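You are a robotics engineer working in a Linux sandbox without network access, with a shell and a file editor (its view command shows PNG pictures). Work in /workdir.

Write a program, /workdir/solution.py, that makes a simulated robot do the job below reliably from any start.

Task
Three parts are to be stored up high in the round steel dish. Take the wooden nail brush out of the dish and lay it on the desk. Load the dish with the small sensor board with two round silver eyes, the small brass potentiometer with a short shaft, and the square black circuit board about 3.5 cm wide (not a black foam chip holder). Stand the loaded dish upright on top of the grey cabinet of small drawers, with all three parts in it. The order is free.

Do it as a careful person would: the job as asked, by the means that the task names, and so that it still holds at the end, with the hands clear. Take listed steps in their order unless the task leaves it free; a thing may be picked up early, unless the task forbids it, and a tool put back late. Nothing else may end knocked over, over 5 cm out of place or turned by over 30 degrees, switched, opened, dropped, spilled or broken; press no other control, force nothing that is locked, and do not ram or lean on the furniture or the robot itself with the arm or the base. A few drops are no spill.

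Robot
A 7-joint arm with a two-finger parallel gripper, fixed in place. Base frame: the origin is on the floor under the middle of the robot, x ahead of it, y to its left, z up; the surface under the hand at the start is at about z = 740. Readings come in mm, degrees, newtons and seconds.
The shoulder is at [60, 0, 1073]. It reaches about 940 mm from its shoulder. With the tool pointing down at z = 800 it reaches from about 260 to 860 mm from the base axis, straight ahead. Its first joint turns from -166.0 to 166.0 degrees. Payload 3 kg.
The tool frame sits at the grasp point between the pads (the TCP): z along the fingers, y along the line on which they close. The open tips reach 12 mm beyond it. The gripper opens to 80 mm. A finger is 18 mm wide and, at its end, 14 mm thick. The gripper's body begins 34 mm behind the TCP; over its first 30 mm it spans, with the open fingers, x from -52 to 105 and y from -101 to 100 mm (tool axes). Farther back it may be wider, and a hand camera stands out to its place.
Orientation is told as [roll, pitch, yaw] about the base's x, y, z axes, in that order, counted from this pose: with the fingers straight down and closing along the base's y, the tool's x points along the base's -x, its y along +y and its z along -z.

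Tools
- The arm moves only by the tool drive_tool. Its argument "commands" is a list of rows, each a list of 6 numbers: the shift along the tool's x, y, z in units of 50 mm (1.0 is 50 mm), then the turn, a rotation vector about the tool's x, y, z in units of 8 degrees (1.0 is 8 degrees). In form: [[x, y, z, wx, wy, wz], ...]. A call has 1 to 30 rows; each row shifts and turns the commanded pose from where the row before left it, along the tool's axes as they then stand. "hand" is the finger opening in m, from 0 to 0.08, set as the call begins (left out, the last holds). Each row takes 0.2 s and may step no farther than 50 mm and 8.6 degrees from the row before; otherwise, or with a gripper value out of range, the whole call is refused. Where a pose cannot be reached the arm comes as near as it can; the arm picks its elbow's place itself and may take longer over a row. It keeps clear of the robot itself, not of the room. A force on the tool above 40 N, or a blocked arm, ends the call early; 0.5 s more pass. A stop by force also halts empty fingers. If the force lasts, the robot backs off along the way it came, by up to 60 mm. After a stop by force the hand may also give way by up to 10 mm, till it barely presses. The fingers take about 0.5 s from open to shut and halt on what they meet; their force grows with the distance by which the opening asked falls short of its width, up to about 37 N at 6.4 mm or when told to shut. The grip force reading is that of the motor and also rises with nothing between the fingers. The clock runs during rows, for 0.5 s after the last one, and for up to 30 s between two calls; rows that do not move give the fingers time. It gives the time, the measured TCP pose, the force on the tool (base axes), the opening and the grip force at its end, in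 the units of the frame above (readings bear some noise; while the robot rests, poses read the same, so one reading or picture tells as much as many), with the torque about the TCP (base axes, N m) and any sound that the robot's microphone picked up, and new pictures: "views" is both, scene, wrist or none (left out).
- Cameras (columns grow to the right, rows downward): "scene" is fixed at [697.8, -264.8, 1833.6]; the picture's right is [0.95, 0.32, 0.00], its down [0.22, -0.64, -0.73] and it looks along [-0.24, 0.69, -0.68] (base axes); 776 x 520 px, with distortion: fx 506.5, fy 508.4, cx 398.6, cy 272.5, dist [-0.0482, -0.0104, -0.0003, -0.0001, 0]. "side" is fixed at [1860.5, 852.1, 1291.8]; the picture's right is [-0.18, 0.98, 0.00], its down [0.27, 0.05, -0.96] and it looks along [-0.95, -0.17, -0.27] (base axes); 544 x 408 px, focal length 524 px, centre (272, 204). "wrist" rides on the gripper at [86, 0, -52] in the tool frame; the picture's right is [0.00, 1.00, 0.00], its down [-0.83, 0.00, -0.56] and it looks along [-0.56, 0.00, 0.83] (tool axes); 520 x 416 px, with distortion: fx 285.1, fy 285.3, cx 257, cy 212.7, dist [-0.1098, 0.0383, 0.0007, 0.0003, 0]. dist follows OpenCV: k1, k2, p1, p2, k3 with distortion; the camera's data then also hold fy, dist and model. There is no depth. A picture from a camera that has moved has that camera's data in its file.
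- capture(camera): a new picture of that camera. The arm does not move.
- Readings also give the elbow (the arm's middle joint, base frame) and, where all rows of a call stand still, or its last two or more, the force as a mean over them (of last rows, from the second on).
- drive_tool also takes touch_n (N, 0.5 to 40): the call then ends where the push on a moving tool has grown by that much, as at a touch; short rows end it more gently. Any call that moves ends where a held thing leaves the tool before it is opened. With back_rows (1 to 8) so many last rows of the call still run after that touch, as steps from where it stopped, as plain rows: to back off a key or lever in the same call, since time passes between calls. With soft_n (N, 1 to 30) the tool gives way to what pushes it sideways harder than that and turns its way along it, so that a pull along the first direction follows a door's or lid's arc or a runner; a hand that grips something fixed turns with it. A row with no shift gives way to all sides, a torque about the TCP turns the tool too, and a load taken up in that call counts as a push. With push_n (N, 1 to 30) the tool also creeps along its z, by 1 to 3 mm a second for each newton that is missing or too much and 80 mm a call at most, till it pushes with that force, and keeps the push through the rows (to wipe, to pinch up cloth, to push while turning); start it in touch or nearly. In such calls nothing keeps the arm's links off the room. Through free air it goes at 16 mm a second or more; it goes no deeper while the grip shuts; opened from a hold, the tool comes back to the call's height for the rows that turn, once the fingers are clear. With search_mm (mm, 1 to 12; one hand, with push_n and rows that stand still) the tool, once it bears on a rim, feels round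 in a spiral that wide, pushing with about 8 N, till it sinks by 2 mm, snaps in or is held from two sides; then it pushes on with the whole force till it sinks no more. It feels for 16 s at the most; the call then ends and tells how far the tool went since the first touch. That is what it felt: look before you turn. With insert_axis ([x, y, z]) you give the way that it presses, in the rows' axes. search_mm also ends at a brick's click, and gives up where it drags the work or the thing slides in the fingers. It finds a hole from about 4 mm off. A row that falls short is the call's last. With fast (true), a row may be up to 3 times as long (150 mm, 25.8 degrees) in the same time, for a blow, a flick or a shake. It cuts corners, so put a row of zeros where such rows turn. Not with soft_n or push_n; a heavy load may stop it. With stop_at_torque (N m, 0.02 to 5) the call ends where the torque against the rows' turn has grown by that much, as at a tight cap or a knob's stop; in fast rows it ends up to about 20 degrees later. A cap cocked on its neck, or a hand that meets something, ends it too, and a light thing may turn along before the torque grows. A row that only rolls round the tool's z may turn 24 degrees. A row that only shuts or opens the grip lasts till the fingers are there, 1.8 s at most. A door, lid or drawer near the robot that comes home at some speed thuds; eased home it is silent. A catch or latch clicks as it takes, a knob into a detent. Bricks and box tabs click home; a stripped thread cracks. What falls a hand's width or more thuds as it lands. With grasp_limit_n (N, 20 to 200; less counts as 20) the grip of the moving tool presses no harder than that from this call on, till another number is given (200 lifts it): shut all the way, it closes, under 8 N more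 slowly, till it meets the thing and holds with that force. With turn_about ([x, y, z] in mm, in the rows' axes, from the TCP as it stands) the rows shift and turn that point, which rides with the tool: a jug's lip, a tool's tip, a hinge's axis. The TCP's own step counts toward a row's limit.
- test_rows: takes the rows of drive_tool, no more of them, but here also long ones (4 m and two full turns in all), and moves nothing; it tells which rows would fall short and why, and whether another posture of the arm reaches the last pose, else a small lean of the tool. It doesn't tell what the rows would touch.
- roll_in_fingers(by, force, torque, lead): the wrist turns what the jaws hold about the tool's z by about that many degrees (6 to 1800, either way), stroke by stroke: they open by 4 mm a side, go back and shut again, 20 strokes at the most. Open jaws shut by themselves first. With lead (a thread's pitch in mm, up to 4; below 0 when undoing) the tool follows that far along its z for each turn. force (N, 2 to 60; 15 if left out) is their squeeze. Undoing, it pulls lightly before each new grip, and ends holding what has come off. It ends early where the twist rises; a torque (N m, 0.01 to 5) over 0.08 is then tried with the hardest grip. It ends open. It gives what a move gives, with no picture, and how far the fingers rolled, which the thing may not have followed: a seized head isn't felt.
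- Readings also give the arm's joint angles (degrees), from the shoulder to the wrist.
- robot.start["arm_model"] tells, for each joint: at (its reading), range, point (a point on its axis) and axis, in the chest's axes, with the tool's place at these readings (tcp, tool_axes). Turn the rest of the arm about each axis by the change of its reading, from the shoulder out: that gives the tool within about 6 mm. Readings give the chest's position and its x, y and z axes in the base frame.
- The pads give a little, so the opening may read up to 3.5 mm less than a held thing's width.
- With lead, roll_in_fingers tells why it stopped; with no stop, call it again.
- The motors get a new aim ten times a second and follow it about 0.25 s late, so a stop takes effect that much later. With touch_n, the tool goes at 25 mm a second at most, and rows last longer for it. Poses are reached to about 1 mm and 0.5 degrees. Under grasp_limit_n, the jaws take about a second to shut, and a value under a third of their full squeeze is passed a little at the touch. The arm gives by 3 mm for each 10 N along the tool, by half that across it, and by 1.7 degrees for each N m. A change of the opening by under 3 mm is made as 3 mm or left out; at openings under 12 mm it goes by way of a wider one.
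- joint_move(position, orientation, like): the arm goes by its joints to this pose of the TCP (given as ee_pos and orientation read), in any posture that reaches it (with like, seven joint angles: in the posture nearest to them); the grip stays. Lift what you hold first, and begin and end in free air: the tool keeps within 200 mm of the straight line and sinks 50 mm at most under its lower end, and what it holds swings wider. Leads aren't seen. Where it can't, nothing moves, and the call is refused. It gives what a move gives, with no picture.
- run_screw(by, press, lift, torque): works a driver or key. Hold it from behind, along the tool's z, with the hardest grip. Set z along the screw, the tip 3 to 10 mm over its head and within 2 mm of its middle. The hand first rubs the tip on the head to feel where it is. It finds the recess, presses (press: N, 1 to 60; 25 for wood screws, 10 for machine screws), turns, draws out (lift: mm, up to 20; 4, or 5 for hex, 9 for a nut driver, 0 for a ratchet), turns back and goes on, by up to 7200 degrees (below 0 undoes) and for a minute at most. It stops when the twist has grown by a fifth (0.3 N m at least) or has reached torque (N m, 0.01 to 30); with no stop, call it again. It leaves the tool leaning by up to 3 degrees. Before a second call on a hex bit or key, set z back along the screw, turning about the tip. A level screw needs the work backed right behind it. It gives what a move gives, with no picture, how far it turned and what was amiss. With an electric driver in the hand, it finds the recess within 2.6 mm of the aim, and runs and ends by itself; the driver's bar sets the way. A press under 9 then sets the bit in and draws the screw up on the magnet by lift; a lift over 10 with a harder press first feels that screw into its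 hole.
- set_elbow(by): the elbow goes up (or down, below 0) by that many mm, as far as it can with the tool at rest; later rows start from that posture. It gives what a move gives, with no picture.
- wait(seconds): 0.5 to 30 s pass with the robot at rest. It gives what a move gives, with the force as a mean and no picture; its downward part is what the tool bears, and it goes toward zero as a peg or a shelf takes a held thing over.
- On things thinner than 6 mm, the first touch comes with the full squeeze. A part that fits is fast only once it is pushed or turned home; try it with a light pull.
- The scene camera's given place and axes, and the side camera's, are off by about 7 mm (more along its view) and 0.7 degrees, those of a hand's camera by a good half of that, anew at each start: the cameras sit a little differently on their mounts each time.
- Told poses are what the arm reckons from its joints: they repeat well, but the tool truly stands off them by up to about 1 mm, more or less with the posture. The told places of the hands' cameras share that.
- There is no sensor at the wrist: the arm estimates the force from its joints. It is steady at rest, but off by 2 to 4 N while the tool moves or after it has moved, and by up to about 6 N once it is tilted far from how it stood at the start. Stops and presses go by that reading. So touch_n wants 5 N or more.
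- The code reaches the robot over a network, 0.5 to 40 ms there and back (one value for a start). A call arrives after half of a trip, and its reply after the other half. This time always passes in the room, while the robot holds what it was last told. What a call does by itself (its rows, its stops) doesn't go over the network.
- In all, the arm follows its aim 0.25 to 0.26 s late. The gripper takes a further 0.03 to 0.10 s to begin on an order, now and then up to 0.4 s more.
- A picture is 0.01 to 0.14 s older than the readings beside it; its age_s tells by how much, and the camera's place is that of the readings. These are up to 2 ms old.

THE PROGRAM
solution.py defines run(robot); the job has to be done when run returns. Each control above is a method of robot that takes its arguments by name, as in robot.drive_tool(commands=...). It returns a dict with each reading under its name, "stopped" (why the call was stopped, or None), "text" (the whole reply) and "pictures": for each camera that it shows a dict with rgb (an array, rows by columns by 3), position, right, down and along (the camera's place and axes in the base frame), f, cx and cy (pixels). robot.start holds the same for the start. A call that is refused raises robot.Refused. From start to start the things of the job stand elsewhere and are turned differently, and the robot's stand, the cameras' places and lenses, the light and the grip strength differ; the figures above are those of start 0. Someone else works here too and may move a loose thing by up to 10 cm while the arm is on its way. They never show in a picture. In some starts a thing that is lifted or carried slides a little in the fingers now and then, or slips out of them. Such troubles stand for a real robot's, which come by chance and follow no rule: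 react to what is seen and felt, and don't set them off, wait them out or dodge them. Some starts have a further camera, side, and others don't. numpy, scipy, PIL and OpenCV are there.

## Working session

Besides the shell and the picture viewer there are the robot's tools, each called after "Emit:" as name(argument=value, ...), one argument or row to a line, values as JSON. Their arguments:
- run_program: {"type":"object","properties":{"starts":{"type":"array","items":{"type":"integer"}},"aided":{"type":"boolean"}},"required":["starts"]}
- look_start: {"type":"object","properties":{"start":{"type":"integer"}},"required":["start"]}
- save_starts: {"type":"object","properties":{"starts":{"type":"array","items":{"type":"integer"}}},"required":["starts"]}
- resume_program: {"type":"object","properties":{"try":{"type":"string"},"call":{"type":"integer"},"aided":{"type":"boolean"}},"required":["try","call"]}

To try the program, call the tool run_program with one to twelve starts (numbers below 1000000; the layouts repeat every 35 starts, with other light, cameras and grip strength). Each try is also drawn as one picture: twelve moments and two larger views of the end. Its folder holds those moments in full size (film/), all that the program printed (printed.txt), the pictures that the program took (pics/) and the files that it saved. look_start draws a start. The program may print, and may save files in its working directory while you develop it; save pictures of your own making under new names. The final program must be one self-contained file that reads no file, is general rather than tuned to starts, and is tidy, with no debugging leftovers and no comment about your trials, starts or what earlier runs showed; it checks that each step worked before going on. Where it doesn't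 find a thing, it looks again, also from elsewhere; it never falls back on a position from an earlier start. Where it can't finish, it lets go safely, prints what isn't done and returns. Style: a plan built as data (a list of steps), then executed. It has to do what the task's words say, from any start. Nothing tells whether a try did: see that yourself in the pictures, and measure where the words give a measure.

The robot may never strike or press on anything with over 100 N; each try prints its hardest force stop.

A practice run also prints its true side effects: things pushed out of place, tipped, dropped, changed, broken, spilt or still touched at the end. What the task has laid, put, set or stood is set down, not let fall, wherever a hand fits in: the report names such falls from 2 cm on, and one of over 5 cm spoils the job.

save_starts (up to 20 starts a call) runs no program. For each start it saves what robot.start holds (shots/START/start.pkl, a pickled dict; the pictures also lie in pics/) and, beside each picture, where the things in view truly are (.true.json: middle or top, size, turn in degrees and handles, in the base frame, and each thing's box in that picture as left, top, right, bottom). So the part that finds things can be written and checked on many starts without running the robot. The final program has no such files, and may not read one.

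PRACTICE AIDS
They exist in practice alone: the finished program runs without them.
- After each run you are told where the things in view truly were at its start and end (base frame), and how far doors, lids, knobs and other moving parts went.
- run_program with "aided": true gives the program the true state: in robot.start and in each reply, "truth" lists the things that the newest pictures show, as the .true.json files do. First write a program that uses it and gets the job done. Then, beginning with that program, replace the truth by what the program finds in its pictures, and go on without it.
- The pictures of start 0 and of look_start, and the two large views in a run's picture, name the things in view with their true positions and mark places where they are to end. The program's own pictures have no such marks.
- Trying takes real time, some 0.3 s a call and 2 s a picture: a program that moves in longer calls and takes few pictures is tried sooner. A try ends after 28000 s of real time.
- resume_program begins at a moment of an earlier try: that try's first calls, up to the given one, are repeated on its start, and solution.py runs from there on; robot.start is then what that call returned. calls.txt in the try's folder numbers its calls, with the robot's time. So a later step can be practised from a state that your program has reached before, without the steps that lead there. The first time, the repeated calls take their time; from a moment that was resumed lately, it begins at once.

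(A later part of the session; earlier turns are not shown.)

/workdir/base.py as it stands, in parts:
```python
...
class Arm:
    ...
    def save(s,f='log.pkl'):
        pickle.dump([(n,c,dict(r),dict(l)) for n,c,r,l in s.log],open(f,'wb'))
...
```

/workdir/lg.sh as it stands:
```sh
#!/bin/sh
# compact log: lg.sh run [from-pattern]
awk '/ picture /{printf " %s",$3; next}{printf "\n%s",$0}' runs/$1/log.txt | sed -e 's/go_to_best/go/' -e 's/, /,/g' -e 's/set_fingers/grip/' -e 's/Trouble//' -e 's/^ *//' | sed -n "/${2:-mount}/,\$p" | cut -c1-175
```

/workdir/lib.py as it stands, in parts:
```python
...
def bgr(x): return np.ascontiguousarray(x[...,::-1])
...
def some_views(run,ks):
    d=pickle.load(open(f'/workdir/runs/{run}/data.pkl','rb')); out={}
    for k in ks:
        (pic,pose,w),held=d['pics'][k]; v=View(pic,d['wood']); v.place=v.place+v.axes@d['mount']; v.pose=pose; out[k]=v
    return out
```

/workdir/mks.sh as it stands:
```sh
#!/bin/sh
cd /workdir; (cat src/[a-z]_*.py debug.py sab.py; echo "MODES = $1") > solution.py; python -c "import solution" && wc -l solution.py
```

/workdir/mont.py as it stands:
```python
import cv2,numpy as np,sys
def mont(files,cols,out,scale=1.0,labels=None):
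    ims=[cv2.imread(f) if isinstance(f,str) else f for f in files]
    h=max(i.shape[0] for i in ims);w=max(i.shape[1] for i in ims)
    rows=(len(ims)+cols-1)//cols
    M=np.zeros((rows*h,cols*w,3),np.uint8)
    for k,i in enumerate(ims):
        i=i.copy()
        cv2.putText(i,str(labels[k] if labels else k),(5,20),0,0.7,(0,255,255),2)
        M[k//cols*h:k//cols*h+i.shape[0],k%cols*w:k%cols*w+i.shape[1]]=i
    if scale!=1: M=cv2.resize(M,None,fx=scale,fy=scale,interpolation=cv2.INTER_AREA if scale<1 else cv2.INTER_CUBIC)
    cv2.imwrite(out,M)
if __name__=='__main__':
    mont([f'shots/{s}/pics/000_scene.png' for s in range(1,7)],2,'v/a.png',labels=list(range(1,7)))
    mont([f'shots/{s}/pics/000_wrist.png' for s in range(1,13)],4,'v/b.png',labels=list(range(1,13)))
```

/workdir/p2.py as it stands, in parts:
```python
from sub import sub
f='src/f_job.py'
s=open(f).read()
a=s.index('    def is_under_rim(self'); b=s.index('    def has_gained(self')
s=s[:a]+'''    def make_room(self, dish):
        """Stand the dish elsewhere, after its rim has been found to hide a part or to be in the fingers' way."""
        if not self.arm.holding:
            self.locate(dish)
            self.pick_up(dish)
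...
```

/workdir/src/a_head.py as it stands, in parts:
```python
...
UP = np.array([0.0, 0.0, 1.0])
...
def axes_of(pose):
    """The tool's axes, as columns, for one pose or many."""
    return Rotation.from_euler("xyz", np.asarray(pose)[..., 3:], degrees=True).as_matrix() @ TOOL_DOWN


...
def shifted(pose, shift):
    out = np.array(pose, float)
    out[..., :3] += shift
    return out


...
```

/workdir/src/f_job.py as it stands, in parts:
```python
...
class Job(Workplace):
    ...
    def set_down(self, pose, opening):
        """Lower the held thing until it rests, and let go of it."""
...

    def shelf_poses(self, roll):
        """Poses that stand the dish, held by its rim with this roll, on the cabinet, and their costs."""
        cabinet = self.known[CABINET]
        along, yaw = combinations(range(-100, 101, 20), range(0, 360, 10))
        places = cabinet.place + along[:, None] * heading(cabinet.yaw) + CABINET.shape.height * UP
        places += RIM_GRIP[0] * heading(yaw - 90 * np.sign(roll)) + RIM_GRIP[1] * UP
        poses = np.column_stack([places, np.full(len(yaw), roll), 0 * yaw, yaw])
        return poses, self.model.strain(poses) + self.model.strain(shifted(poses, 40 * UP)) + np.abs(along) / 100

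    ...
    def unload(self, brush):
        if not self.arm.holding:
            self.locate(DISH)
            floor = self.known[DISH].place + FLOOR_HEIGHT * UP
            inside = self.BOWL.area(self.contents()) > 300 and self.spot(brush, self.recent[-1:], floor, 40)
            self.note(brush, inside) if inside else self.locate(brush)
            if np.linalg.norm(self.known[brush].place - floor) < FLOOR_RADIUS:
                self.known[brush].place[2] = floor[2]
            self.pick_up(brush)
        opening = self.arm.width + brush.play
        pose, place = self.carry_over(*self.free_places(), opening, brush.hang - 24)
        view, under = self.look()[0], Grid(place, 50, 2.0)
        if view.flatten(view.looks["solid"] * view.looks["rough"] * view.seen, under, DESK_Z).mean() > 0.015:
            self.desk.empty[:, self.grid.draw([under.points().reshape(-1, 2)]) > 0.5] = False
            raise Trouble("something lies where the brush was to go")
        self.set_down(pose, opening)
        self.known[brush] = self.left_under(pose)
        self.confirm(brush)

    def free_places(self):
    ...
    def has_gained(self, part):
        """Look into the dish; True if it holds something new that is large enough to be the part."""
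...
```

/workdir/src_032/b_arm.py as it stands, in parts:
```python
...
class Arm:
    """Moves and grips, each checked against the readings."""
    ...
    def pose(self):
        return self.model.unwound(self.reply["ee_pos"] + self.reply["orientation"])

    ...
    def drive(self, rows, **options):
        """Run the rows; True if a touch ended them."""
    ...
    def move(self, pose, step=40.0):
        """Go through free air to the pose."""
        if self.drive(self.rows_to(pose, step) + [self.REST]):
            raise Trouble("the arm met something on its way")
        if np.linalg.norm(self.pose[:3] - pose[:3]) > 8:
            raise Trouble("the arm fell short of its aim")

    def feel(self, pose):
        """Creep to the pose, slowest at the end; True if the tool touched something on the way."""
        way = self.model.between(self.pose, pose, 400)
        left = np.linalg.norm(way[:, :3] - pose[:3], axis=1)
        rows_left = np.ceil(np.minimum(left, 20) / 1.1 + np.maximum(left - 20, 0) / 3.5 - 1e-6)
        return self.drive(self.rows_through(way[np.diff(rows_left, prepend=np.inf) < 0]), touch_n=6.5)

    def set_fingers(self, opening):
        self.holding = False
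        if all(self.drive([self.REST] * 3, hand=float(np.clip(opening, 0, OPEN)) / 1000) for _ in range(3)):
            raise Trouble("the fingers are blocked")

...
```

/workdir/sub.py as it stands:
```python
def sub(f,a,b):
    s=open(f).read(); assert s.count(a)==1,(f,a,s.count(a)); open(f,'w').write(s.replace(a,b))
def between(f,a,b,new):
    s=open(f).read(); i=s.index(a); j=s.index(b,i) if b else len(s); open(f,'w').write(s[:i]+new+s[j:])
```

Emit:
run_program(
  starts=[120,116,123],
)

```text
start 120: the program ran to its end; ended at 649 s after 444 calls; force stops 0; side effects: none; picture: runs/036_start120/film.png
truly, at the start (base frame, mm): nail brush middle [200.0, 390.0, 771.0], turned 0.0 degrees; electronics desk top [480.0, 500.0, 740.0], turned 0.0 degrees; distance sensor middle [612.0, 360.0, 747.0], turned -128.0 degrees; parts dish top [200.0, 390.0, 754.0], turned 0.0 degrees; brass potentiometer middle [485.0, 452.0, 748.0], turned 0.0 degrees; stepper driver board middle [675.0, 317.0, 744.0], turned 84.0 degrees; steel parts dish middle [200.0, 390.0, 761.0], turned 0.0 degrees; small parts cabinet top top [-10.0, 885.0, 1040.0], turned 0.0 degrees
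truly, at the end (base frame, mm): nail brush middle [410.0, 376.0, 757.0], turned 0.0 degrees; electronics desk top [480.0, 500.0, 740.0], turned 0.0 degrees; distance sensor middle [18.0, 877.0, 1061.0], turned 110.0 degrees; parts dish top [-4.0, 882.0, 1054.0], turned 156.0 degrees; brass potentiometer middle [-23.0, 910.0, 1063.0], turned -162.0 degrees; stepper driver board middle [-24.0, 869.0, 1058.0], turned -163.0 degrees; steel parts dish middle [-4.0, 882.0, 1061.0], turned 156.0 degrees; small parts cabinet top top [-10.0, 885.0, 1040.0], turned 0.0 degrees; driver chip middle [-22.0, 876.0, 1061.0], turned -163.0 degrees; brass potentiometer shaft middle [-32.0, 902.0, 1062.0], turned to 0.0 degrees (shut 0.0, open 300.0); brass spacer middle [-30.0, 830.0, 978.0], turned -6.0 degrees; trimmer middle [11.0, 832.0, 975.0], turned -10.0 degrees; top third small parts cabinet drawer middle [39.0, 880.0, 988.0], slid to 0.0 (shut 0.0, open 125.0); trimmer middle [38.0, 832.0, 975.0], turned 8.0 degrees; brass spacer middle [-58.0, 830.0, 978.0], turned 0.0 degrees; top second small parts cabinet drawer middle [-58.0, 880.0, 988.0], slid to 0.0 (shut 0.0, open 125.0)
truly, parts that move: top second small parts cabinet drawer slides from 0 (shut) to 125 (open) mm: 0 at the start, 0 to 0 on the way, 0 at the end; top left small parts cabinet drawer slides from 0 (shut) to 125 (open) mm: 0 at the start, 0 to 0 on the way, 0 at the end; top third small parts cabinet drawer slides from 0 (shut) to 125 (open) mm: 0 at the start, 0 to 0 on the way, 0 at the end; second second small parts cabinet drawer slides from 0 (shut) to 125 (open) mm: 0 at the start, 0 to 0 on the way, 0 at the end; second left small parts cabinet drawer slides from 0 (shut) to 125 (open) mm: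 0 at the start, 0 to 0 on the way, 0 at the end; second third small parts cabinet drawer slides from 0 (shut) to 125 (open) mm: 0 at the start, 0 to 0 on the way, 0 at the end; top right small parts cabinet drawer slides from 0 (shut) to 125 (open) mm: 0 at the start, 0 to 0 on the way, 0 at the end; second right small parts cabinet drawer slides from 0 (shut) to 125 (open) mm: 0 at the start, 0 to 0 on the way, 0 at the end
Trying to put the sensor board in the dish: dropped on purpose.
Trying to put the sensor board in the dish: the dish is no longer where it was.
Trying to put the potentiometer in the dish: dropped on purpose.
Trying to put the potentiometer in the dish: the dish's rim is in the way.
Done: the brush lies on the desk and the loaded dish stands on the cabinet.

start 116: the program ran to its end; ended at 671 s after 459 calls; force stops 0; side effects: none; picture: runs/036_start116/film.png
truly, at the start (base frame, mm): nail brush middle [200.0, 390.0, 771.0], turned 0.0 degrees; electronics desk top [480.0, 500.0, 740.0], turned 0.0 degrees; distance sensor middle [594.0, 366.0, 747.0], turned 166.0 degrees; parts dish top [200.0, 390.0, 754.0], turned 0.0 degrees; brass potentiometer middle [604.0, 425.0, 748.0], turned -118.0 degrees; stepper driver board middle [560.0, 269.0, 744.0], turned -121.0 degrees; steel parts dish middle [200.0, 390.0, 761.0], turned 0.0 degrees; small parts cabinet top top [-10.0, 885.0, 1040.0], turned 0.0 degrees; trimmer middle [11.0, 832.0, 975.0], turned -10.0 degrees; trimmer middle [38.0, 832.0, 975.0], turned 8.0 degrees; trimmer middle [67.0, 832.0, 975.0], turned -3.0 degrees; spare relay middle [-127.0, 831.0, 978.0], turned -6.0 degrees; spare relay middle [-156.0, 831.0, 978.0], turned 7.0 degrees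; top third small parts cabinet drawer middle [39.0, 880.0, 988.0], slid to 0.0 (shut 0.0, open 125.0); top second small parts cabinet drawer middle [-58.0, 880.0, 988.0], slid to 0.0 (shut 0.0, open 125.0); trimmer middle [53.0, 876.0, 975.0], turned -2.0 degrees
truly, at the end (base frame, mm): nail brush middle [433.0, 400.0, 757.0], turned 0.0 degrees; electronics desk top [480.0, 500.0, 740.0], turned 0.0 degrees; distance sensor middle [29.0, 885.0, 1061.0], turned 101.0 degrees; parts dish top [-3.0, 884.0, 1054.0], turned 20.0 degrees; brass potentiometer middle [-26.0, 918.0, 1062.0], turned -65.0 degrees; stepper driver board middle [-21.0, 864.0, 1058.0], turned -135.0 degrees; steel parts dish middle [-3.0, 884.0, 1061.0], turned 20.0 degrees; small parts cabinet top top [-10.0, 885.0, 1040.0], turned 0.0 degrees; black jumper cap middle [-31.0, 857.0, 1061.0], turned -135.0 degrees; driver chip middle [-22.0, 872.0, 1061.0], turned -135.0 degrees; brass potentiometer shaft middle [-17.0, 910.0, 1062.0], turned to 0.0 degrees (shut 0.0, open 300.0); brass spacer middle [-30.0, 830.0, 978.0], turned -6.0 degrees; trimmer middle [11.0, 832.0, 975.0], turned -10.0 degrees; top third small parts cabinet drawer middle [39.0, 880.0, 988.0], slid to 0.0 (shut 0.0, open 125.0); trimmer middle [38.0, 832.0, 975.0], turned 8.0 degrees; brass spacer middle [-58.0, 830.0, 978.0], turned 0.0 degrees
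truly, parts that move: top third small parts cabinet drawer slides from 0 (shut) to 125 (open) mm: 0 at the start, 0 to 0 on the way, 0 at the end; top second small parts cabinet drawer slides from 0 (shut) to 125 (open) mm: 0 at the start, 0 to 0 on the way, 0 at the end; top left small parts cabinet drawer slides from 0 (shut) to 125 (open) mm: 0 at the start, 0 to 0 on the way, 0 at the end; top right small parts cabinet drawer slides from 0 (shut) to 125 (open) mm: 0 at the start, 0 to 0 on the way, 0 at the end; second right small parts cabinet drawer slides from 0 (shut) to 125 (open) mm: 0 at the start, 0 to 0 on the way, 0 at the end; supply power key slides from 0 (shut) to 2 (open) mm: -0 at the start, -0 to -0 on the way, -0 at the end; heat dial turns from 0 (shut) to 270 (open) degrees: 0 at the start, 0 to 0 on the way, 0 at the end; station power key slides from 0 (shut) to 2 (open) mm: -0 at the start, -0 to -0 on the way, -0 at the end
Trying to put the sensor board in the dish: dropped on purpose.
Trying to put the sensor board in the dish: the sensor board is no longer where it was.
Trying to put the potentiometer in the dish: dropped on purpose.
Trying to put the potentiometer in the dish: the hand met something over the potentiometer.
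Trying to put the potentiometer in the dish: the dish's rim is in the way.
Done: the brush lies on the desk and the loaded dish stands on the cabinet.

start 123: the program ran to its end; ended at 635 s after 454 calls; force stops 0; side effects: none; picture: runs/036_start123/film.png
truly, at the start (base frame, mm): nail brush middle [200.0, 390.0, 771.0], turned 0.0 degrees; electronics desk top [480.0, 500.0, 740.0], turned 0.0 degrees; distance sensor middle [428.0, 476.0, 747.0], turned -85.0 degrees; parts dish top [200.0, 390.0, 754.0], turned 0.0 degrees; brass potentiometer middle [461.0, 322.0, 748.0], turned 23.0 degrees; stepper driver board middle [324.0, 430.0, 744.0], turned -155.0 degrees; steel parts dish middle [200.0, 390.0, 761.0], turned 0.0 degrees; small parts cabinet top top [-10.0, 885.0, 1040.0], turned 0.0 degrees
truly, at the end (base frame, mm): nail brush middle [558.0, 424.0, 757.0], turned 1.0 degrees; electronics desk top [480.0, 500.0, 740.0], turned 0.0 degrees; distance sensor middle [-10.0, 904.0, 1061.0], turned 167.0 degrees; parts dish top [-12.0, 877.0, 1054.0], turned -57.0 degrees; brass potentiometer middle [25.0, 866.0, 1062.0], turned 78.0 degrees; stepper driver board middle [-36.0, 853.0, 1058.0], turned -135.0 degrees; steel parts dish middle [-12.0, 877.0, 1061.0], turned -57.0 degrees; small parts cabinet top top [-10.0, 885.0, 1040.0], turned 0.0 degrees; black jumper cap middle [-46.0, 846.0, 1061.0], turned -135.0 degrees; driver chip middle [-37.0, 860.0, 1061.0], turned -135.0 degrees; brass spacer middle [-30.0, 830.0, 978.0], turned -6.0 degrees; trimmer middle [11.0, 832.0, 975.0], turned -10.0 degrees; brass spacer middle [-58.0, 830.0, 978.0], turned 0.0 degrees; trimmer middle [38.0, 832.0, 975.0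], turned 8.0 degrees; top third small parts cabinet drawer middle [39.0, 880.0, 988.0], slid to 0.0 (shut 0.0, open 125.0); top second small parts cabinet drawer middle [-58.0, 880.0, 988.0], slid to 0.0 (shut 0.0, open 125.0)
truly, parts that move: top second small parts cabinet drawer slides from 0 (shut) to 125 (open) mm: 0 at the start, 0 to 0 on the way, 0 at the end; top left small parts cabinet drawer slides from 0 (shut) to 125 (open) mm: 0 at the start, 0 to 0 on the way, 0 at the end; top third small parts cabinet drawer slides from 0 (shut) to 125 (open) mm: 0 at the start, 0 to 0 on the way, 0 at the end; second second small parts cabinet drawer slides from 0 (shut) to 125 (open) mm: 0 at the start, 0 to 0 on the way, 0 at the end; second left small parts cabinet drawer slides from 0 (shut) to 125 (open) mm: 0 at the start, 0 to 0 on the way, 0 at the end; second third small parts cabinet drawer slides from 0 (shut) to 125 (open) mm: 0 at the start, 0 to 0 on the way, 0 at the end; top right small parts cabinet drawer slides from 0 (shut) to 125 (open) mm: 0 at the start, 0 to 0 on the way, 0 at the end; second right small parts cabinet drawer slides from 0 (shut) to 125 (open) mm: 0 at the start, 0 to 0 on the way, 0 at the end
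Trying to put the sensor board in the dish: dropped on purpose.
Trying to put the sensor board in the dish: the dish's rim is in the way.
Trying to put the potentiometer in the dish: dropped on purpose.
Done: the brush lies on the desk and the loaded dish stands on the cabinet.
```

```bash
cd /workdir && mkdir -p src_036 && cp src/*.py src_036/ && ./mks.sh "{'dish':'drop','sensor board':'away','black board':'away','nail brush':'drop'}"
```

```text
1377 solution.py
```

Emit:
run_program(
  starts=[105,127,114,122],
)

```text
start 105: the program ran to its end; ended at 710 s after 469 calls; force stops 0; side effects: none; picture: runs/037_start105/film.png
truly, at the start (base frame, mm): nail brush middle [200.0, 390.0, 771.0], turned 0.0 degrees; electronics desk top [480.0, 500.0, 740.0], turned 0.0 degrees; distance sensor middle [290.0, 268.0, 747.0], turned 26.0 degrees; parts dish top [200.0, 390.0, 754.0], turned 0.0 degrees; brass potentiometer middle [575.0, 391.0, 748.0], turned -44.0 degrees; stepper driver board middle [607.0, 328.0, 744.0], turned 161.0 degrees; steel parts dish middle [200.0, 390.0, 761.0], turned 0.0 degrees; small parts cabinet top top [-10.0, 885.0, 1040.0], turned 0.0 degrees
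truly, at the end (base frame, mm): nail brush middle [439.0, 401.0, 757.0], turned 29.0 degrees; electronics desk top [480.0, 500.0, 740.0], turned 0.0 degrees; distance sensor middle [6.0, 897.0, 1061.0], turned 127.0 degrees; parts dish top [-8.0, 887.0, 1054.0], turned 129.0 degrees; brass potentiometer middle [25.0, 867.0, 1061.0], turned 9.0 degrees; stepper driver board middle [-25.0, 878.0, 1058.0], turned -166.0 degrees; steel parts dish middle [-8.0, 887.0, 1061.0], turned 129.0 degrees; small parts cabinet top top [-10.0, 885.0, 1040.0], turned 0.0 degrees; brass potentiometer shaft middle [21.0, 865.0, 1073.0], turned to 0.0 degrees (shut 0.0, open 300.0); driver chip middle [-22.0, 885.0, 1061.0], turned -166.0 degrees; black jumper cap middle [-37.0, 877.0, 1061.0], turned -166.0 degrees; trimmer middle [38.0, 832.0, 975.0], turned 8.0 degrees; trimmer middle [11.0, 832.0, 975.0], turned -10.0 degrees; top third small parts cabinet drawer middle [39.0, 880.0, 988.0], slid to 0.0 (shut 0.0, open 125.0); trimmer middle [67.0, 832.0, 975.0], turned -3.0 degrees; brass spacer middle [-30.0, 830.0, 978.0], turned -6.0 degrees
truly, parts that move: top second small parts cabinet drawer slides from 0 (shut) to 125 (open) mm: 0 at the start, 0 to 0 on the way, 0 at the end; top left small parts cabinet drawer slides from 0 (shut) to 125 (open) mm: 0 at the start, 0 to 0 on the way, 0 at the end; top third small parts cabinet drawer slides from 0 (shut) to 125 (open) mm: 0 at the start, 0 to 0 on the way, 0 at the end; second second small parts cabinet drawer slides from 0 (shut) to 125 (open) mm: 0 at the start, 0 to 0 on the way, 0 at the end; second left small parts cabinet drawer slides from 0 (shut) to 125 (open) mm: 0 at the start, 0 to 0 on the way, 0 at the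 end; second third small parts cabinet drawer slides from 0 (shut) to 125 (open) mm: 0 at the start, 0 to 0 on the way, 0 at the end; top right small parts cabinet drawer slides from 0 (shut) to 125 (open) mm: 0 at the start, 0 to 0 on the way, 0 at the end; supply power key slides from 0 (shut) to 2 (open) mm: -0 at the start, -0 to -0 on the way, -0 at the end
Trying to lay the nail brush on the desk: dropped on purpose.
Trying to put the sensor board in the dish: dropped on purpose.
Trying to put the black board in the dish: dropped on purpose.
Trying to put the black board in the dish: it slipped out of the fingers.
Trying to stand the dish on the cabinet: dropped on purpose.
Done: the brush lies on the desk and the loaded dish stands on the cabinet.

start 127: the program ran to its end; ended at 1106 s after 852 calls; force stops 0; side effects: distance sensor is still touched; distance sensor was dropped, not set down; distance sensor was let fall 8 cm into its place; picture: runs/037_start127/film.png
truly, at the start (base frame, mm): nail brush middle [200.0, 390.0, 771.0], turned 0.0 degrees; electronics desk top [480.0, 500.0, 740.0], turned 0.0 degrees; distance sensor middle [550.0, 326.0, 747.0], turned -59.0 degrees; parts dish top [200.0, 390.0, 754.0], turned 0.0 degrees; brass potentiometer middle [405.0, 278.0, 748.0], turned 165.0 degrees; stepper driver board middle [497.0, 440.0, 744.0], turned -34.0 degrees; steel parts dish middle [200.0, 390.0, 761.0], turned 0.0 degrees; small parts cabinet top top [-10.0, 885.0, 1040.0], turned 0.0 degrees
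truly, at the end (base frame, mm): nail brush middle [675.0, 401.0, 758.0], turned -6.0 degrees; electronics desk top [480.0, 500.0, 740.0], turned 0.0 degrees; distance sensor middle [440.0, 436.0, 1028.0], turned -168.0 degrees; brass potentiometer middle [405.0, 278.0, 748.0], turned 165.0 degrees; stepper driver board middle [497.0, 440.0, 744.0], turned -34.0 degrees; steel parts dish middle [201.0, 390.0, 761.0], turned -2.0 degrees; small parts cabinet top top [-10.0, 885.0, 1040.0], turned 0.0 degrees; soldering iron middle [414.0, 556.0, 780.0], turned 0.0 degrees; driver chip middle [490.0, 438.0, 747.0], turned -34.0 degrees; iron stand middle [428.0, 555.0, 763.0], turned 0.0 degrees; brass potentiometer shaft middle [393.0, 276.0, 748.0], turned to 0.0 degrees (shut 0.0, open 300.0); tin of brass wool middle [435.0, 640.0, 755.0], turned 0.0 degrees; iron cord middle [325.0, 633.0, 751.0]; reel of solder middle [500.0, 657.0, 755.0], turned -120.0 degrees; blinker kit board middle [585.0, 620.0, 746.0], turned 0.0 degrees; green rechargeable cell middle [650.0, 546.0, 748.0], turned 0.0 degrees
truly, parts that move: top left small parts cabinet drawer slides from 0 (shut) to 125 (open) mm: 0 at the start, 0 to 0 on the way, 0 at the end; top second small parts cabinet drawer slides from 0 (shut) to 125 (open) mm: 0 at the start, 0 to 0 on the way, 0 at the end; second left small parts cabinet drawer slides from 0 (shut) to 125 (open) mm: 0 at the start, 0 to 0 on the way, 0 at the end; top third small parts cabinet drawer slides from 0 (shut) to 125 (open) mm: 0 at the start, 0 to 0 on the way, 0 at the end; second second small parts cabinet drawer slides from 0 (shut) to 125 (open) mm: 0 at the start, 0 to 0 on the way, 0 at the end; second third small parts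 cabinet drawer slides from 0 (shut) to 125 (open) mm: 0 at the start, 0 to 0 on the way, 0 at the end; third left small parts cabinet drawer slides from 0 (shut) to 125 (open) mm: 0 at the start, 0 to 0 on the way, 0 at the end; third second small parts cabinet drawer slides from 0 (shut) to 125 (open) mm: 0 at the start, 0 to 0 on the way, 0 at the end
Trying to lay the nail brush on the desk: dropped on purpose.
Trying to put the sensor board in the dish: dropped on purpose.
Trying to put the sensor board in the dish: the sensor board is not to be seen in the dish.
Trying to put the sensor board in the dish: the sensor board is not to be seen.
Trying to put the sensor board in the dish: the sensor board is not to be seen.
Trying to put the sensor board in the dish: the sensor board is not to be seen.
Trying to put the sensor board in the dish: the sensor board is not to be seen.
Trying to put the sensor board in the dish: the sensor board is not to be seen.
Trying to put the sensor board in the dish: the sensor board is not to be seen.
Not done: put the sensor board in the dish; put the black board in the dish; put the potentiometer in the dish; see that nothing is spilt; stand the dish on the cabinet; check the dish on the cabinet.

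start 114: the program ran to its end; ended at 1013 s after 718 calls; force stops 0; side effects: none; picture: runs/037_start114/film.png
truly, at the start (base frame, mm): nail brush middle [340.0, -200.0, 771.0], turned -90.0 degrees; electronics desk top [450.0, -480.0, 740.0], turned -90.0 degrees; distance sensor middle [291.0, -520.0, 747.0], turned 67.0 degrees; parts dish top [340.0, -200.0, 754.0], turned -90.0 degrees; brass potentiometer middle [438.0, -303.0, 748.0], turned -104.0 degrees; stepper driver board middle [233.0, -568.0, 744.0], turned -24.0 degrees; steel parts dish middle [340.0, -200.0, 761.0], turned -90.0 degrees; small parts cabinet top top [835.0, 10.0, 1040.0], turned -90.0 degrees
truly, at the end (base frame, mm): nail brush middle [365.0, -653.0, 757.0], turned -99.0 degrees; electronics desk top [450.0, -480.0, 740.0], turned -90.0 degrees; distance sensor middle [840.0, -11.0, 1061.0], turned 9.0 degrees; parts dish top [837.0, 4.0, 1054.0], turned 125.0 degrees; brass potentiometer middle [832.0, 49.0, 1063.0], turned -22.0 degrees; stepper driver board middle [831.0, 28.0, 1058.0], turned 150.0 degrees; steel parts dish middle [837.0, 4.0, 1061.0], turned 125.0 degrees; small parts cabinet top top [835.0, 10.0, 1040.0], turned -90.0 degrees; black jumper cap middle [822.0, 35.0, 1061.0], turned 150.0 degrees; brass potentiometer shaft middle [841.0, 41.0, 1064.0], turned to 0.0 degrees (shut 0.0, open 300.0); driver chip middle [838.0, 31.0, 1061.0], turned 150.0 degrees; top third small parts cabinet drawer middle [830.0, -39.0, 988.0], slid to 0.0 (shut 0.0, open 125.0); top second small parts cabinet drawer middle [830.0, 58.0, 988.0], slid to 0.0 (shut 0.0, open 125.0); top right small parts cabinet drawer middle [830.0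, -136.0, 988.0], slid to 0.0 (shut 0.0, open 125.0); top left small parts cabinet drawer middle [830.0, 155.0, 988.0], slid to 0.0 (shut 0.0, open 125.0); second third small parts cabinet drawer middle [830.0, -39.0, 915.0], slid to 0.0 (shut 0.0, open 125.0)
truly, parts that move: top second small parts cabinet drawer slides from 0 (shut) to 125 (open) mm: 0 at the start, 0 to 0 on the way, 0 at the end; top left small parts cabinet drawer slides from 0 (shut) to 125 (open) mm: 0 at the start, 0 to 0 on the way, 0 at the end; top third small parts cabinet drawer slides from 0 (shut) to 125 (open) mm: 0 at the start, 0 to 0 on the way, 0 at the end; top right small parts cabinet drawer slides from 0 (shut) to 125 (open) mm: 0 at the start, 0 to 0 on the way, 0 at the end; fan rotor turns from 0 (shut) to 360 (open) degrees: 0 at the start, 0 to 0 on the way, 0 at the end; heat dial turns from 0 (shut) to 270 (open) degrees: 0 at the start, 0 to 0 on the way, 0 at the end; voltage dial turns from 0 (shut) to 270 (open) degrees: 0 at the start, 0 to 0 on the way, 0 at the end; station power key slides from 0 (shut) to 2 (open) mm: -0 at the start, -0 to -0 on the way, -0 at the end
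Trying to lay the nail brush on the desk: dropped on purpose.
Trying to lay the nail brush on the desk: it slipped out of the fingers.
Trying to put the sensor board in the dish: the fingers missed the sensor board.
Trying to put the sensor board in the dish: dropped on purpose.
Trying to put the sensor board in the dish: it slipped out of the fingers.
Trying to put the black board in the dish: dropped on purpose.
Trying to stand the dish on the cabinet: dropped on purpose.
Trying to stand the dish on the cabinet: it slipped out of the fingers.
Trying to see that nothing is spilt: the sensor board lies on the desk again.
Done: the brush lies on the desk and the loaded dish stands on the cabinet.

start 122: the program ran to its end; ended at 780 s after 514 calls; force stops 1, the hardest at 40 N; side effects: none; picture: runs/037_start122/film.png
truly, at the start (base frame, mm): nail brush middle [200.0, 390.0, 771.0], turned 0.0 degrees; electronics desk top [480.0, 500.0, 740.0], turned 0.0 degrees; distance sensor middle [483.0, 284.0, 747.0], turned 166.0 degrees; parts dish top [200.0, 390.0, 754.0], turned 0.0 degrees; brass potentiometer middle [646.0, 330.0, 748.0], turned -172.0 degrees; stepper driver board middle [410.0, 272.0, 744.0], turned -140.0 degrees; steel parts dish middle [200.0, 390.0, 761.0], turned 0.0 degrees; small parts cabinet top top [-10.0, 885.0, 1040.0], turned 0.0 degrees
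truly, at the end (base frame, mm): nail brush middle [560.0, 424.0, 757.0], turned -10.0 degrees; electronics desk top [480.0, 500.0, 740.0], turned 0.0 degrees; distance sensor middle [-18.0, 892.0, 1061.0], turned -25.0 degrees; parts dish top [-11.0, 883.0, 1054.0], turned 156.0 degrees; brass potentiometer middle [8.0, 858.0, 1062.0], turned 37.0 degrees; stepper driver board middle [-45.0, 871.0, 1058.0], turned 18.0 degrees; steel parts dish middle [-11.0, 883.0, 1061.0], turned 156.0 degrees; small parts cabinet top top [-10.0, 885.0, 1040.0], turned 0.0 degrees; brass potentiometer shaft middle [14.0, 868.0, 1058.0], turned to -0.0 degrees (shut 0.0, open 300.0); driver chip middle [-47.0, 864.0, 1061.0], turned 18.0 degrees; black jumper cap middle [-33.0, 873.0, 1061.0], turned 18.0 degrees; brass spacer middle [-30.0, 830.0, 978.0], turned -6.0 degrees; trimmer middle [11.0, 832.0, 975.0], turned -10.0 degrees; brass spacer middle [-58.0, 830.0, 978.0], turned 0.0 degrees; top third small parts cabinet drawer middle [39.0, 880.0, 988.0], slid to 0.0 (shut 0.0, open 125.0); trimmer middle [38.0, 832.0, 975.0], turned 8.0 degrees
truly, parts that move: top third small parts cabinet drawer slides from 0 (shut) to 125 (open) mm: 0 at the start, 0 to 0 on the way, 0 at the end; top right small parts cabinet drawer slides from 0 (shut) to 125 (open) mm: 0 at the start, 0 to 0 on the way, 0 at the end; top second small parts cabinet drawer slides from 0 (shut) to 125 (open) mm: 0 at the start, 0 to 0 on the way, 0 at the end; second right small parts cabinet drawer slides from 0 (shut) to 125 (open) mm: 0 at the start, 0 to 0 on the way, 0 at the end; second third small parts cabinet drawer slides from 0 (shut) to 125 (open) mm: 0 at the start, 0 to 0 on the way, 0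 at the end; voltage dial turns from 0 (shut) to 270 (open) degrees: 0 at the start, 0 to 0 on the way, 0 at the end; supply power key slides from 0 (shut) to 2 (open) mm: -0 at the start, -0 to -0 on the way, -0 at the end; fan rotor turns from 0 (shut) to 360 (open) degrees: 0 at the start, 0 to 0 on the way, 0 at the end
Trying to lay the nail brush on the desk: dropped on purpose.
Trying to lay the nail brush on the desk: it slipped out of the fingers.
Trying to lay the nail brush on the desk: it slipped out of the fingers.
Trying to put the sensor board in the dish: dropped on purpose.
Trying to put the black board in the dish: dropped on purpose.
Trying to put the black board in the dish: it slipped out of the fingers.
Trying to stand the dish on the cabinet: dropped on purpose.
Done: the brush lies on the desk and the loaded dish stands on the cabinet.
```

```bash
cd /workdir && ./lg.sh 037_start127 "SABOTAGE drop sensor" | sed -n 1,22p | cut -c1-150; echo; ./lg.sh 037_start122 | grep -B6 -A6 "40 N\|force" | cut -c1-170 | head -40
```

```text
191.6 SABOTAGE drop sensor board [388,400,855,-40,0,31]
198.2 go [448,426,881,0,24,32] cost 0.2 q [-118,-33,161,100,16,73,4] #20
198.2 spot sensor board None
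201.9 go [451,428,1001,0,24,32] cost 0.2 q [-108,-27,149,93,17,88,4] #21
201.9 spot sensor board ([460,476,740],7,0.3,'F0')
206.2 go [515,510,881,0,24,32] cost 0.2 q [-119,-56,155,62,25,90,5] #22
206.2 spot sensor board ([457,474,740],7,0.68)
212.0 go [457,473,812,0,0,97] cost 3.3 q [-110,-36,160,111,19,36,-60]
213.5 grip 50 -> 49.8 #23
213.5 confirm sensor board [0.7,8.0,0.0] ([457,482,740],10,0.56)
221.5 feel False at [457.6,481.9,753.7] aim [457.4,481.6,753.5] F [-0.4,1.1,0.2] w 49.8
227.5 grip 0 -> 25.4
243.6 go [206,372,834,0,10,99] cost -3.6 q [-54,-13,127,150,12,31,-37] #24
243.6 confirm dish [0.0,-3.0,0.0] ([198,391,740],-18,0.53)
250.8 feel True at [206.3,369.3,769.4] aim [205.8,369.5,755.6] F [-1.0,0.3,1.3] w 25.4
252.9 grip 35 -> 35.5
258.3 go [213,342,967,0,6,107] cost 0.1 q [-94,20,160,154,-13,50,-30] #25
258.3 spot dish ([200,389,740],0,0.69)
258.3 contents 32 new 32
264.6 go [240,358,968,0,6,142] cost 0.4 q [-86,18,150,152,-20,47,-62] #26
264.6 spot dish ([202,394,740],0,0.66)
264.6 contents 0 new 0

241.5 go [547,276,880,0,24,-2] cost 0.3 q [-138,-29,163,106,20,69,16] #24
241.5 spot sensor board ([482,281,740],75,0.89)
247.4 go [482,281,812,0,0,76] cost 0.1 q [-116,-24,153,134,25,26,-60]
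248.6 grip 61 -> 60.8 #25
248.6 confirm sensor board [0.0,1.3,0.0] ([482,282,740],75,0.85)
256.6 feel False at [482.1,282.2,753.8] aim [482.0,282.0,753.5] F [0.0,1.0,1.9] w 60.8
257.5 STOP drive_tool {'hand': 0.0} | stopped in row 1: the force on the tool passed its limit at 40 N (the readings are from af | 
258.6 grip 0 -> 40.8
265.1 go [413,400,855,0,0,75] cost -5.8 q [-106,-20,156,130,15,32,-37]
268.3 grip 80 -> 80.0
270.9 grip 0 -> 0.0
270.9 SABOTAGE drop sensor board [412,399,855,-40,0,75]
278.4 go [428,461,881,0,24,84] cost 0.3 q [-110,-34,163,99,-3,69,-29] #26
```

```bash
cd /workdir && cat > t36.py <<'EOF'
from lib import *
vs=some_views('037_start127',[22,23,24,25,26,27])
mont([bgr(v.rgb) for v in vs.values()],3,'v/a.png',0.85)
EOF
python t36.py; grep -n "hand" runs/037_start127/calls.txt | sed -n 8,24p | cut -c1-260
```

```text
(no output)
```

View /workdir/v/a.png

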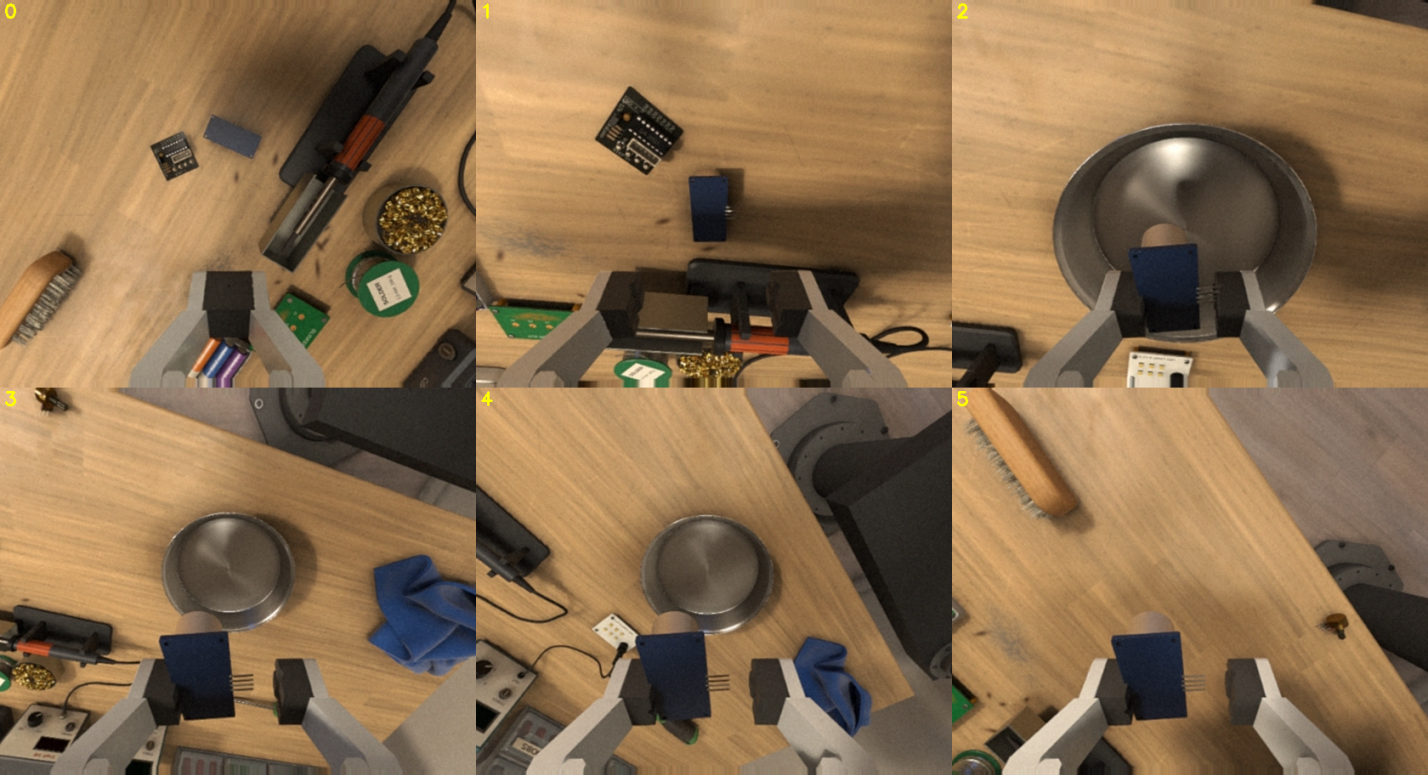

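```bash
cd /workdir && awk '$0 ~ /2(2[0-9]|5[0-9])\.[0-9]/' runs/037_start127/calls.txt | cut -c1-160 | head -30; head -3 runs/037_start127/calls.txt | cut -c1-200; cat ex.sh
```

```text
133 221.5 s drive_tool
134 227.5 s drive_tool
135 229.1 s drive_tool
141 250.8 s drive_tool
142 251.8 s drive_tool
143 252.9 s drive_tool
144 254.6 s drive_tool
145 255.2 s test_rows
146 256.8 s drive_tool
147 258.3 s set_elbow
148 258.4 s capture
1 0.9 s test_rows
2 5.1 s drive_tool
3 5.9 s set_elbow
#!/bin/sh
# ex.sh run from-pattern n : log excerpt without joint angles
./lg.sh "$1" "$2" | head -${3:-12} | sed -e 's/ q \[[^]]*\]//'
```

```bash
cd /workdir && (cat src/a_head.py src/b_arm.py; cat <<'EOF'

import PIL.Image
def run(robot):
    arm = Arm(robot); p0 = arm.pose; print('start', p0.round(1), arm.width)
    def snap(n): PIL.Image.fromarray(robot.capture(camera='wrist')['pictures']['wrist']['rgb']).save(f'x{n}.png')
    def test(n):
        arm.move(backed_off(p0, 40), step=12); arm.set_fingers(0); print(n, 'width', arm.width, arm.reply['text'][:200].replace('\n', ' '))
        return arm.width < 2
    def backed_off(poses, distance): return shifted(poses, -distance * axes_of(poses)[..., 2])
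    arm.move(shifted(p0, 0.8 * UP)); arm.set_fingers(35)
    if test('plain'): return
    print(arm.feel(shifted(p0, -12 * UP)), arm.pose.round(1), arm.reply['ft_force'])
    arm.set_fingers(35); print('open', arm.width, arm.reply['ft_force'])
    print(arm.feel(shifted(p0, -12 * UP)), arm.pose.round(1), arm.reply['ft_force'])
    if test('press'): return
    print(arm.feel(shifted(p0, -12 * UP)), arm.pose.round(1), arm.reply['ft_force'])
    arm.set_fingers(50); print('open', arm.width, arm.reply['ft_force'])
    if test('wide'): return
EOF
) > solution.py; python -c "import solution"
```

```text
(no output)
```

Emit:
resume_program(
  try="037_start127",
  call=141,
)

```text
start 127: the program ran to its end; ended at 289 s after 13 calls; force stops 0; side effects: distance sensor is still touched; picture: runs/038_start127/film.png
truly, at the start (base frame, mm): nail brush middle [200.0, 390.0, 771.0], turned 0.0 degrees; electronics desk top [480.0, 500.0, 740.0], turned 0.0 degrees; distance sensor middle [550.0, 326.0, 747.0], turned -59.0 degrees; parts dish top [200.0, 390.0, 754.0], turned 0.0 degrees; brass potentiometer middle [405.0, 278.0, 748.0], turned 165.0 degrees; stepper driver board middle [497.0, 440.0, 744.0], turned -34.0 degrees; steel parts dish middle [200.0, 390.0, 761.0], turned 0.0 degrees; small parts cabinet top top [-10.0, 885.0, 1040.0], turned 0.0 degrees
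truly, at the end (base frame, mm): nail brush middle [675.0, 401.0, 758.0], turned -6.0 degrees; electronics desk top [480.0, 500.0, 740.0], turned 0.0 degrees; distance sensor middle [206.0, 368.0, 805.0], turned 103.0 degrees; brass potentiometer middle [405.0, 278.0, 748.0], turned 165.0 degrees; stepper driver board middle [497.0, 440.0, 744.0], turned -34.0 degrees; steel parts dish middle [201.0, 390.0, 761.0], turned -2.0 degrees; small parts cabinet top top [-10.0, 885.0, 1040.0], turned 0.0 degrees; LED lamp board middle [200.0, 555.0, 749.0], turned 0.0 degrees; supply lead middle [210.0, 632.0, 760.0]; soldering iron middle [414.0, 556.0, 780.0], turned 0.0 degrees; iron stand middle [428.0, 555.0, 763.0], turned 0.0 degrees; iron cord middle [325.0, 633.0, 751.0]; cross screwdriver middle [50.0, 625.0, 755.0], turned 4.0 degrees; microfibre cloth middle [-108.0, 389.0, 761.0], its own corners [[-211.0, 434.0, 743.0], [-95.0, 470.0, 743.0], [22.0, 339.0, 743.0], [-167.0, 389.0, 804.0]], 28% lying open; tin of brass wool middle [435.0, 640.0, 755.0], turned 0.0 degrees; reel of solder middle [500.0, 657.0, 755.0], turned -120.0 degrees
truly, parts that move: top left small parts cabinet drawer slides from 0 (shut) to 125 (open) mm: 0 at the start, 0 to 0 on the way, 0 at the end; top second small parts cabinet drawer slides from 0 (shut) to 125 (open) mm: 0 at the start, 0 to 0 on the way, 0 at the end; second left small parts cabinet drawer slides from 0 (shut) to 125 (open) mm: 0 at the start, 0 to 0 on the way, 0 at the end; top third small parts cabinet drawer slides from 0 (shut) to 125 (open) mm: 0 at the start, 0 to 0 on the way, 0 at the end; second second small parts cabinet drawer slides from 0 (shut) to 125 (open) mm: 0 at the start, 0 to 0 on the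 way, 0 at the end; second third small parts cabinet drawer slides from 0 (shut) to 125 (open) mm: 0 at the start, 0 to 0 on the way, 0 at the end; third left small parts cabinet drawer slides from 0 (shut) to 125 (open) mm: 0 at the start, 0 to 0 on the way, 0 at the end; third second small parts cabinet drawer slides from 0 (shut) to 125 (open) mm: 0 at the start, 0 to 0 on the way, 0 at the end
start [206.3 369.3 769.5   0.   10.3  99.9] 25.4
plain width 25.4 t: 260.4 ee_pos: [205.0, 375.1, 808.1] orientation: [0.1, 10.3, 99.9] ft_force: [-0.6, -0.2, -1.6] mean force: [-0.48, -0.31, -1.59] ft_torque: [-0.07, 0.14, -0.02] width: 25.4 gripper_force: 25.2 joi
True [2.054e+02 3.713e+02 7.694e+02 1.000e-01 1.030e+01 9.990e+01] [-0.5, -1.4, 0.5]
open 35.5 [-0.4, -1.3, -0.7]
True [206.5 371.4 768.4   0.   10.3  99.9] [0.0, -0.8, 0.9]
press width 25.4 t: 275.4 ee_pos: [205.2, 375.8, 808.5] orientation: [0.1, 10.3, 99.9] ft_force: [0.1, 0.3, -2.8] mean force: [0.1, 0.17, -2.76] ft_torque: [-0.12, -0.01, -0.09] width: 25.4 gripper_force: 25.0 joint a
True [2.054e+02 3.720e+02 7.686e+02 1.000e-01 1.030e+01 9.990e+01] [-1.1, 0.9, -0.8]
open 50.4 [-1.3, 1.0, -0.9]
wide width 25.2 t: 288.8 ee_pos: [204.9, 376.0, 808.2] orientation: [0.1, 10.3, 99.9] ft_force: [-0.9, 0.3, -3.3] mean force: [-0.87, 0.2, -3.35] ft_torque: [-0.18, 0.06, -0.07] width: 25.2 gripper_force: 25.1 joint
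```

```bash
cd /workdir && (cat src/a_head.py src/b_arm.py; cat <<'EOF'

def run(robot):
    arm = Arm(robot); p0 = arm.pose; print('start', p0.round(1), arm.width)
    def test(n):
        arm.move(backed_off(p0, 40), step=12); arm.set_fingers(0); print(n, 'width', arm.width)
        return arm.width < 2
    def backed_off(poses, distance): return shifted(poses, -distance * axes_of(poses)[..., 2])
    arm.set_fingers(42)
    arm.drive([Arm.REST] * 8 + [[0, -0.03, 0, 0, 0, 0]] * 4 + [[0, 0.03, 0, 0, 0, 0]] * 8 + [[0, -0.03, 0, 0, 0, 0]] * 4, push_n=10)
    print(arm.pose.round(1), arm.reply['ft_force'], arm.reply['stopped'])
    if test('rub'): return
    print(arm.feel(shifted(p0, -12 * UP)), arm.pose.round(1), arm.reply['ft_force'])
    arm.set_fingers(35)
    arm.drive([Arm.REST] * 25, push_n=22)
    print(arm.pose.round(1), arm.reply['ft_force'], arm.reply['stopped'])
    arm.set_fingers(50)
    if test('push and open'): return
EOF
) > solution.py; python -c "import solution"
```

```text
(no output)
```

Emit:
resume_program(
  try="037_start127",
  call=141,
)

```text
start 127: the program ran to its end; ended at 260 s after 4 calls; force stops 0; side effects: none; picture: runs/039_start127/film.png
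truly, at the start (base frame, mm): nail brush middle [200.0, 390.0, 771.0], turned 0.0 degrees; electronics desk top [480.0, 500.0, 740.0], turned 0.0 degrees; distance sensor middle [550.0, 326.0, 747.0], turned -59.0 degrees; parts dish top [200.0, 390.0, 754.0], turned 0.0 degrees; brass potentiometer middle [405.0, 278.0, 748.0], turned 165.0 degrees; stepper driver board middle [497.0, 440.0, 744.0], turned -34.0 degrees; steel parts dish middle [200.0, 390.0, 761.0], turned 0.0 degrees; small parts cabinet top top [-10.0, 885.0, 1040.0], turned 0.0 degrees
truly, at the end (base frame, mm): nail brush middle [675.0, 401.0, 758.0], turned -6.0 degrees; electronics desk top [480.0, 500.0, 740.0], turned 0.0 degrees; distance sensor middle [212.0, 361.0, 761.0], turned 100.0 degrees; parts dish top [201.0, 389.0, 754.0], turned -2.0 degrees; brass potentiometer middle [405.0, 278.0, 748.0], turned 165.0 degrees; stepper driver board middle [497.0, 440.0, 744.0], turned -34.0 degrees; steel parts dish middle [201.0, 389.0, 761.0], turned -2.0 degrees; small parts cabinet top top [-10.0, 885.0, 1040.0], turned 0.0 degrees; LED lamp board middle [200.0, 555.0, 749.0], turned 0.0 degrees; supply lead middle [210.0, 632.0, 760.0]; soldering iron middle [414.0, 556.0, 780.0], turned 0.0 degrees; iron stand middle [428.0, 555.0, 763.0], turned 0.0 degrees; iron cord middle [325.0, 633.0, 751.0]; cross screwdriver middle [50.0, 625.0, 755.0], turned 4.0 degrees; microfibre cloth middle [-108.0, 389.0, 761.0], its own corners [[-211.0, 434.0, 743.0], [-95.0, 470.0, 743.0], [22.0, 339.0, 743.0], [-167.0, 389.0, 804.0]], 28% lying open; tin of brass wool middle [435.0, 640.0, 755.0], turned 0.0 degrees
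start [206.3 369.3 769.5   0.   10.3  99.9] 25.4
[2.038e+02 3.687e+02 7.675e+02 2.000e-01 1.000e+01 9.950e+01] [-7.4, -2.3, 9.7] None
rub width 0.0
```

```bash
cd /workdir && cat > p3.py <<'EOF'
from sub import sub
f='src/f_job.py'
sub(f,'''    def shelf_poses(self, roll):
''','''    def wipe_off(self, pose, opening):
        """Feel whether the part just let go of clings to a pad, and if so rub it off where it was to lie."""
        for attempt in (1, 2, 3):
            self.arm.set_fingers(0)
            if self.arm.width < 2:
                return
            self.arm.feel(shifted(pose, -12 * UP))
            self.arm.set_fingers(opening + 4 * attempt)
            rub = [[0, side, 0, 0, 0, 0] for side in (-0.03, 0.03, 0.03, -0.03) for _ in range(4)]
            self.arm.drive([Arm.REST] * 8 + rub, push_n=10)
            self.arm.move(backed_off(self.arm.pose, self.HOVER), step=12)

    def shelf_poses(self, roll):
''')
sub(f,'''        self.set_down(pose, opening)
        if not self.has_gained(part):
''','''        self.set_down(pose, opening)
        self.wipe_off(pose, opening)
        if not self.has_gained(part):
''')
EOF
python p3.py && ./mk.sh debug.py
```

```text
1334 solution.py
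```

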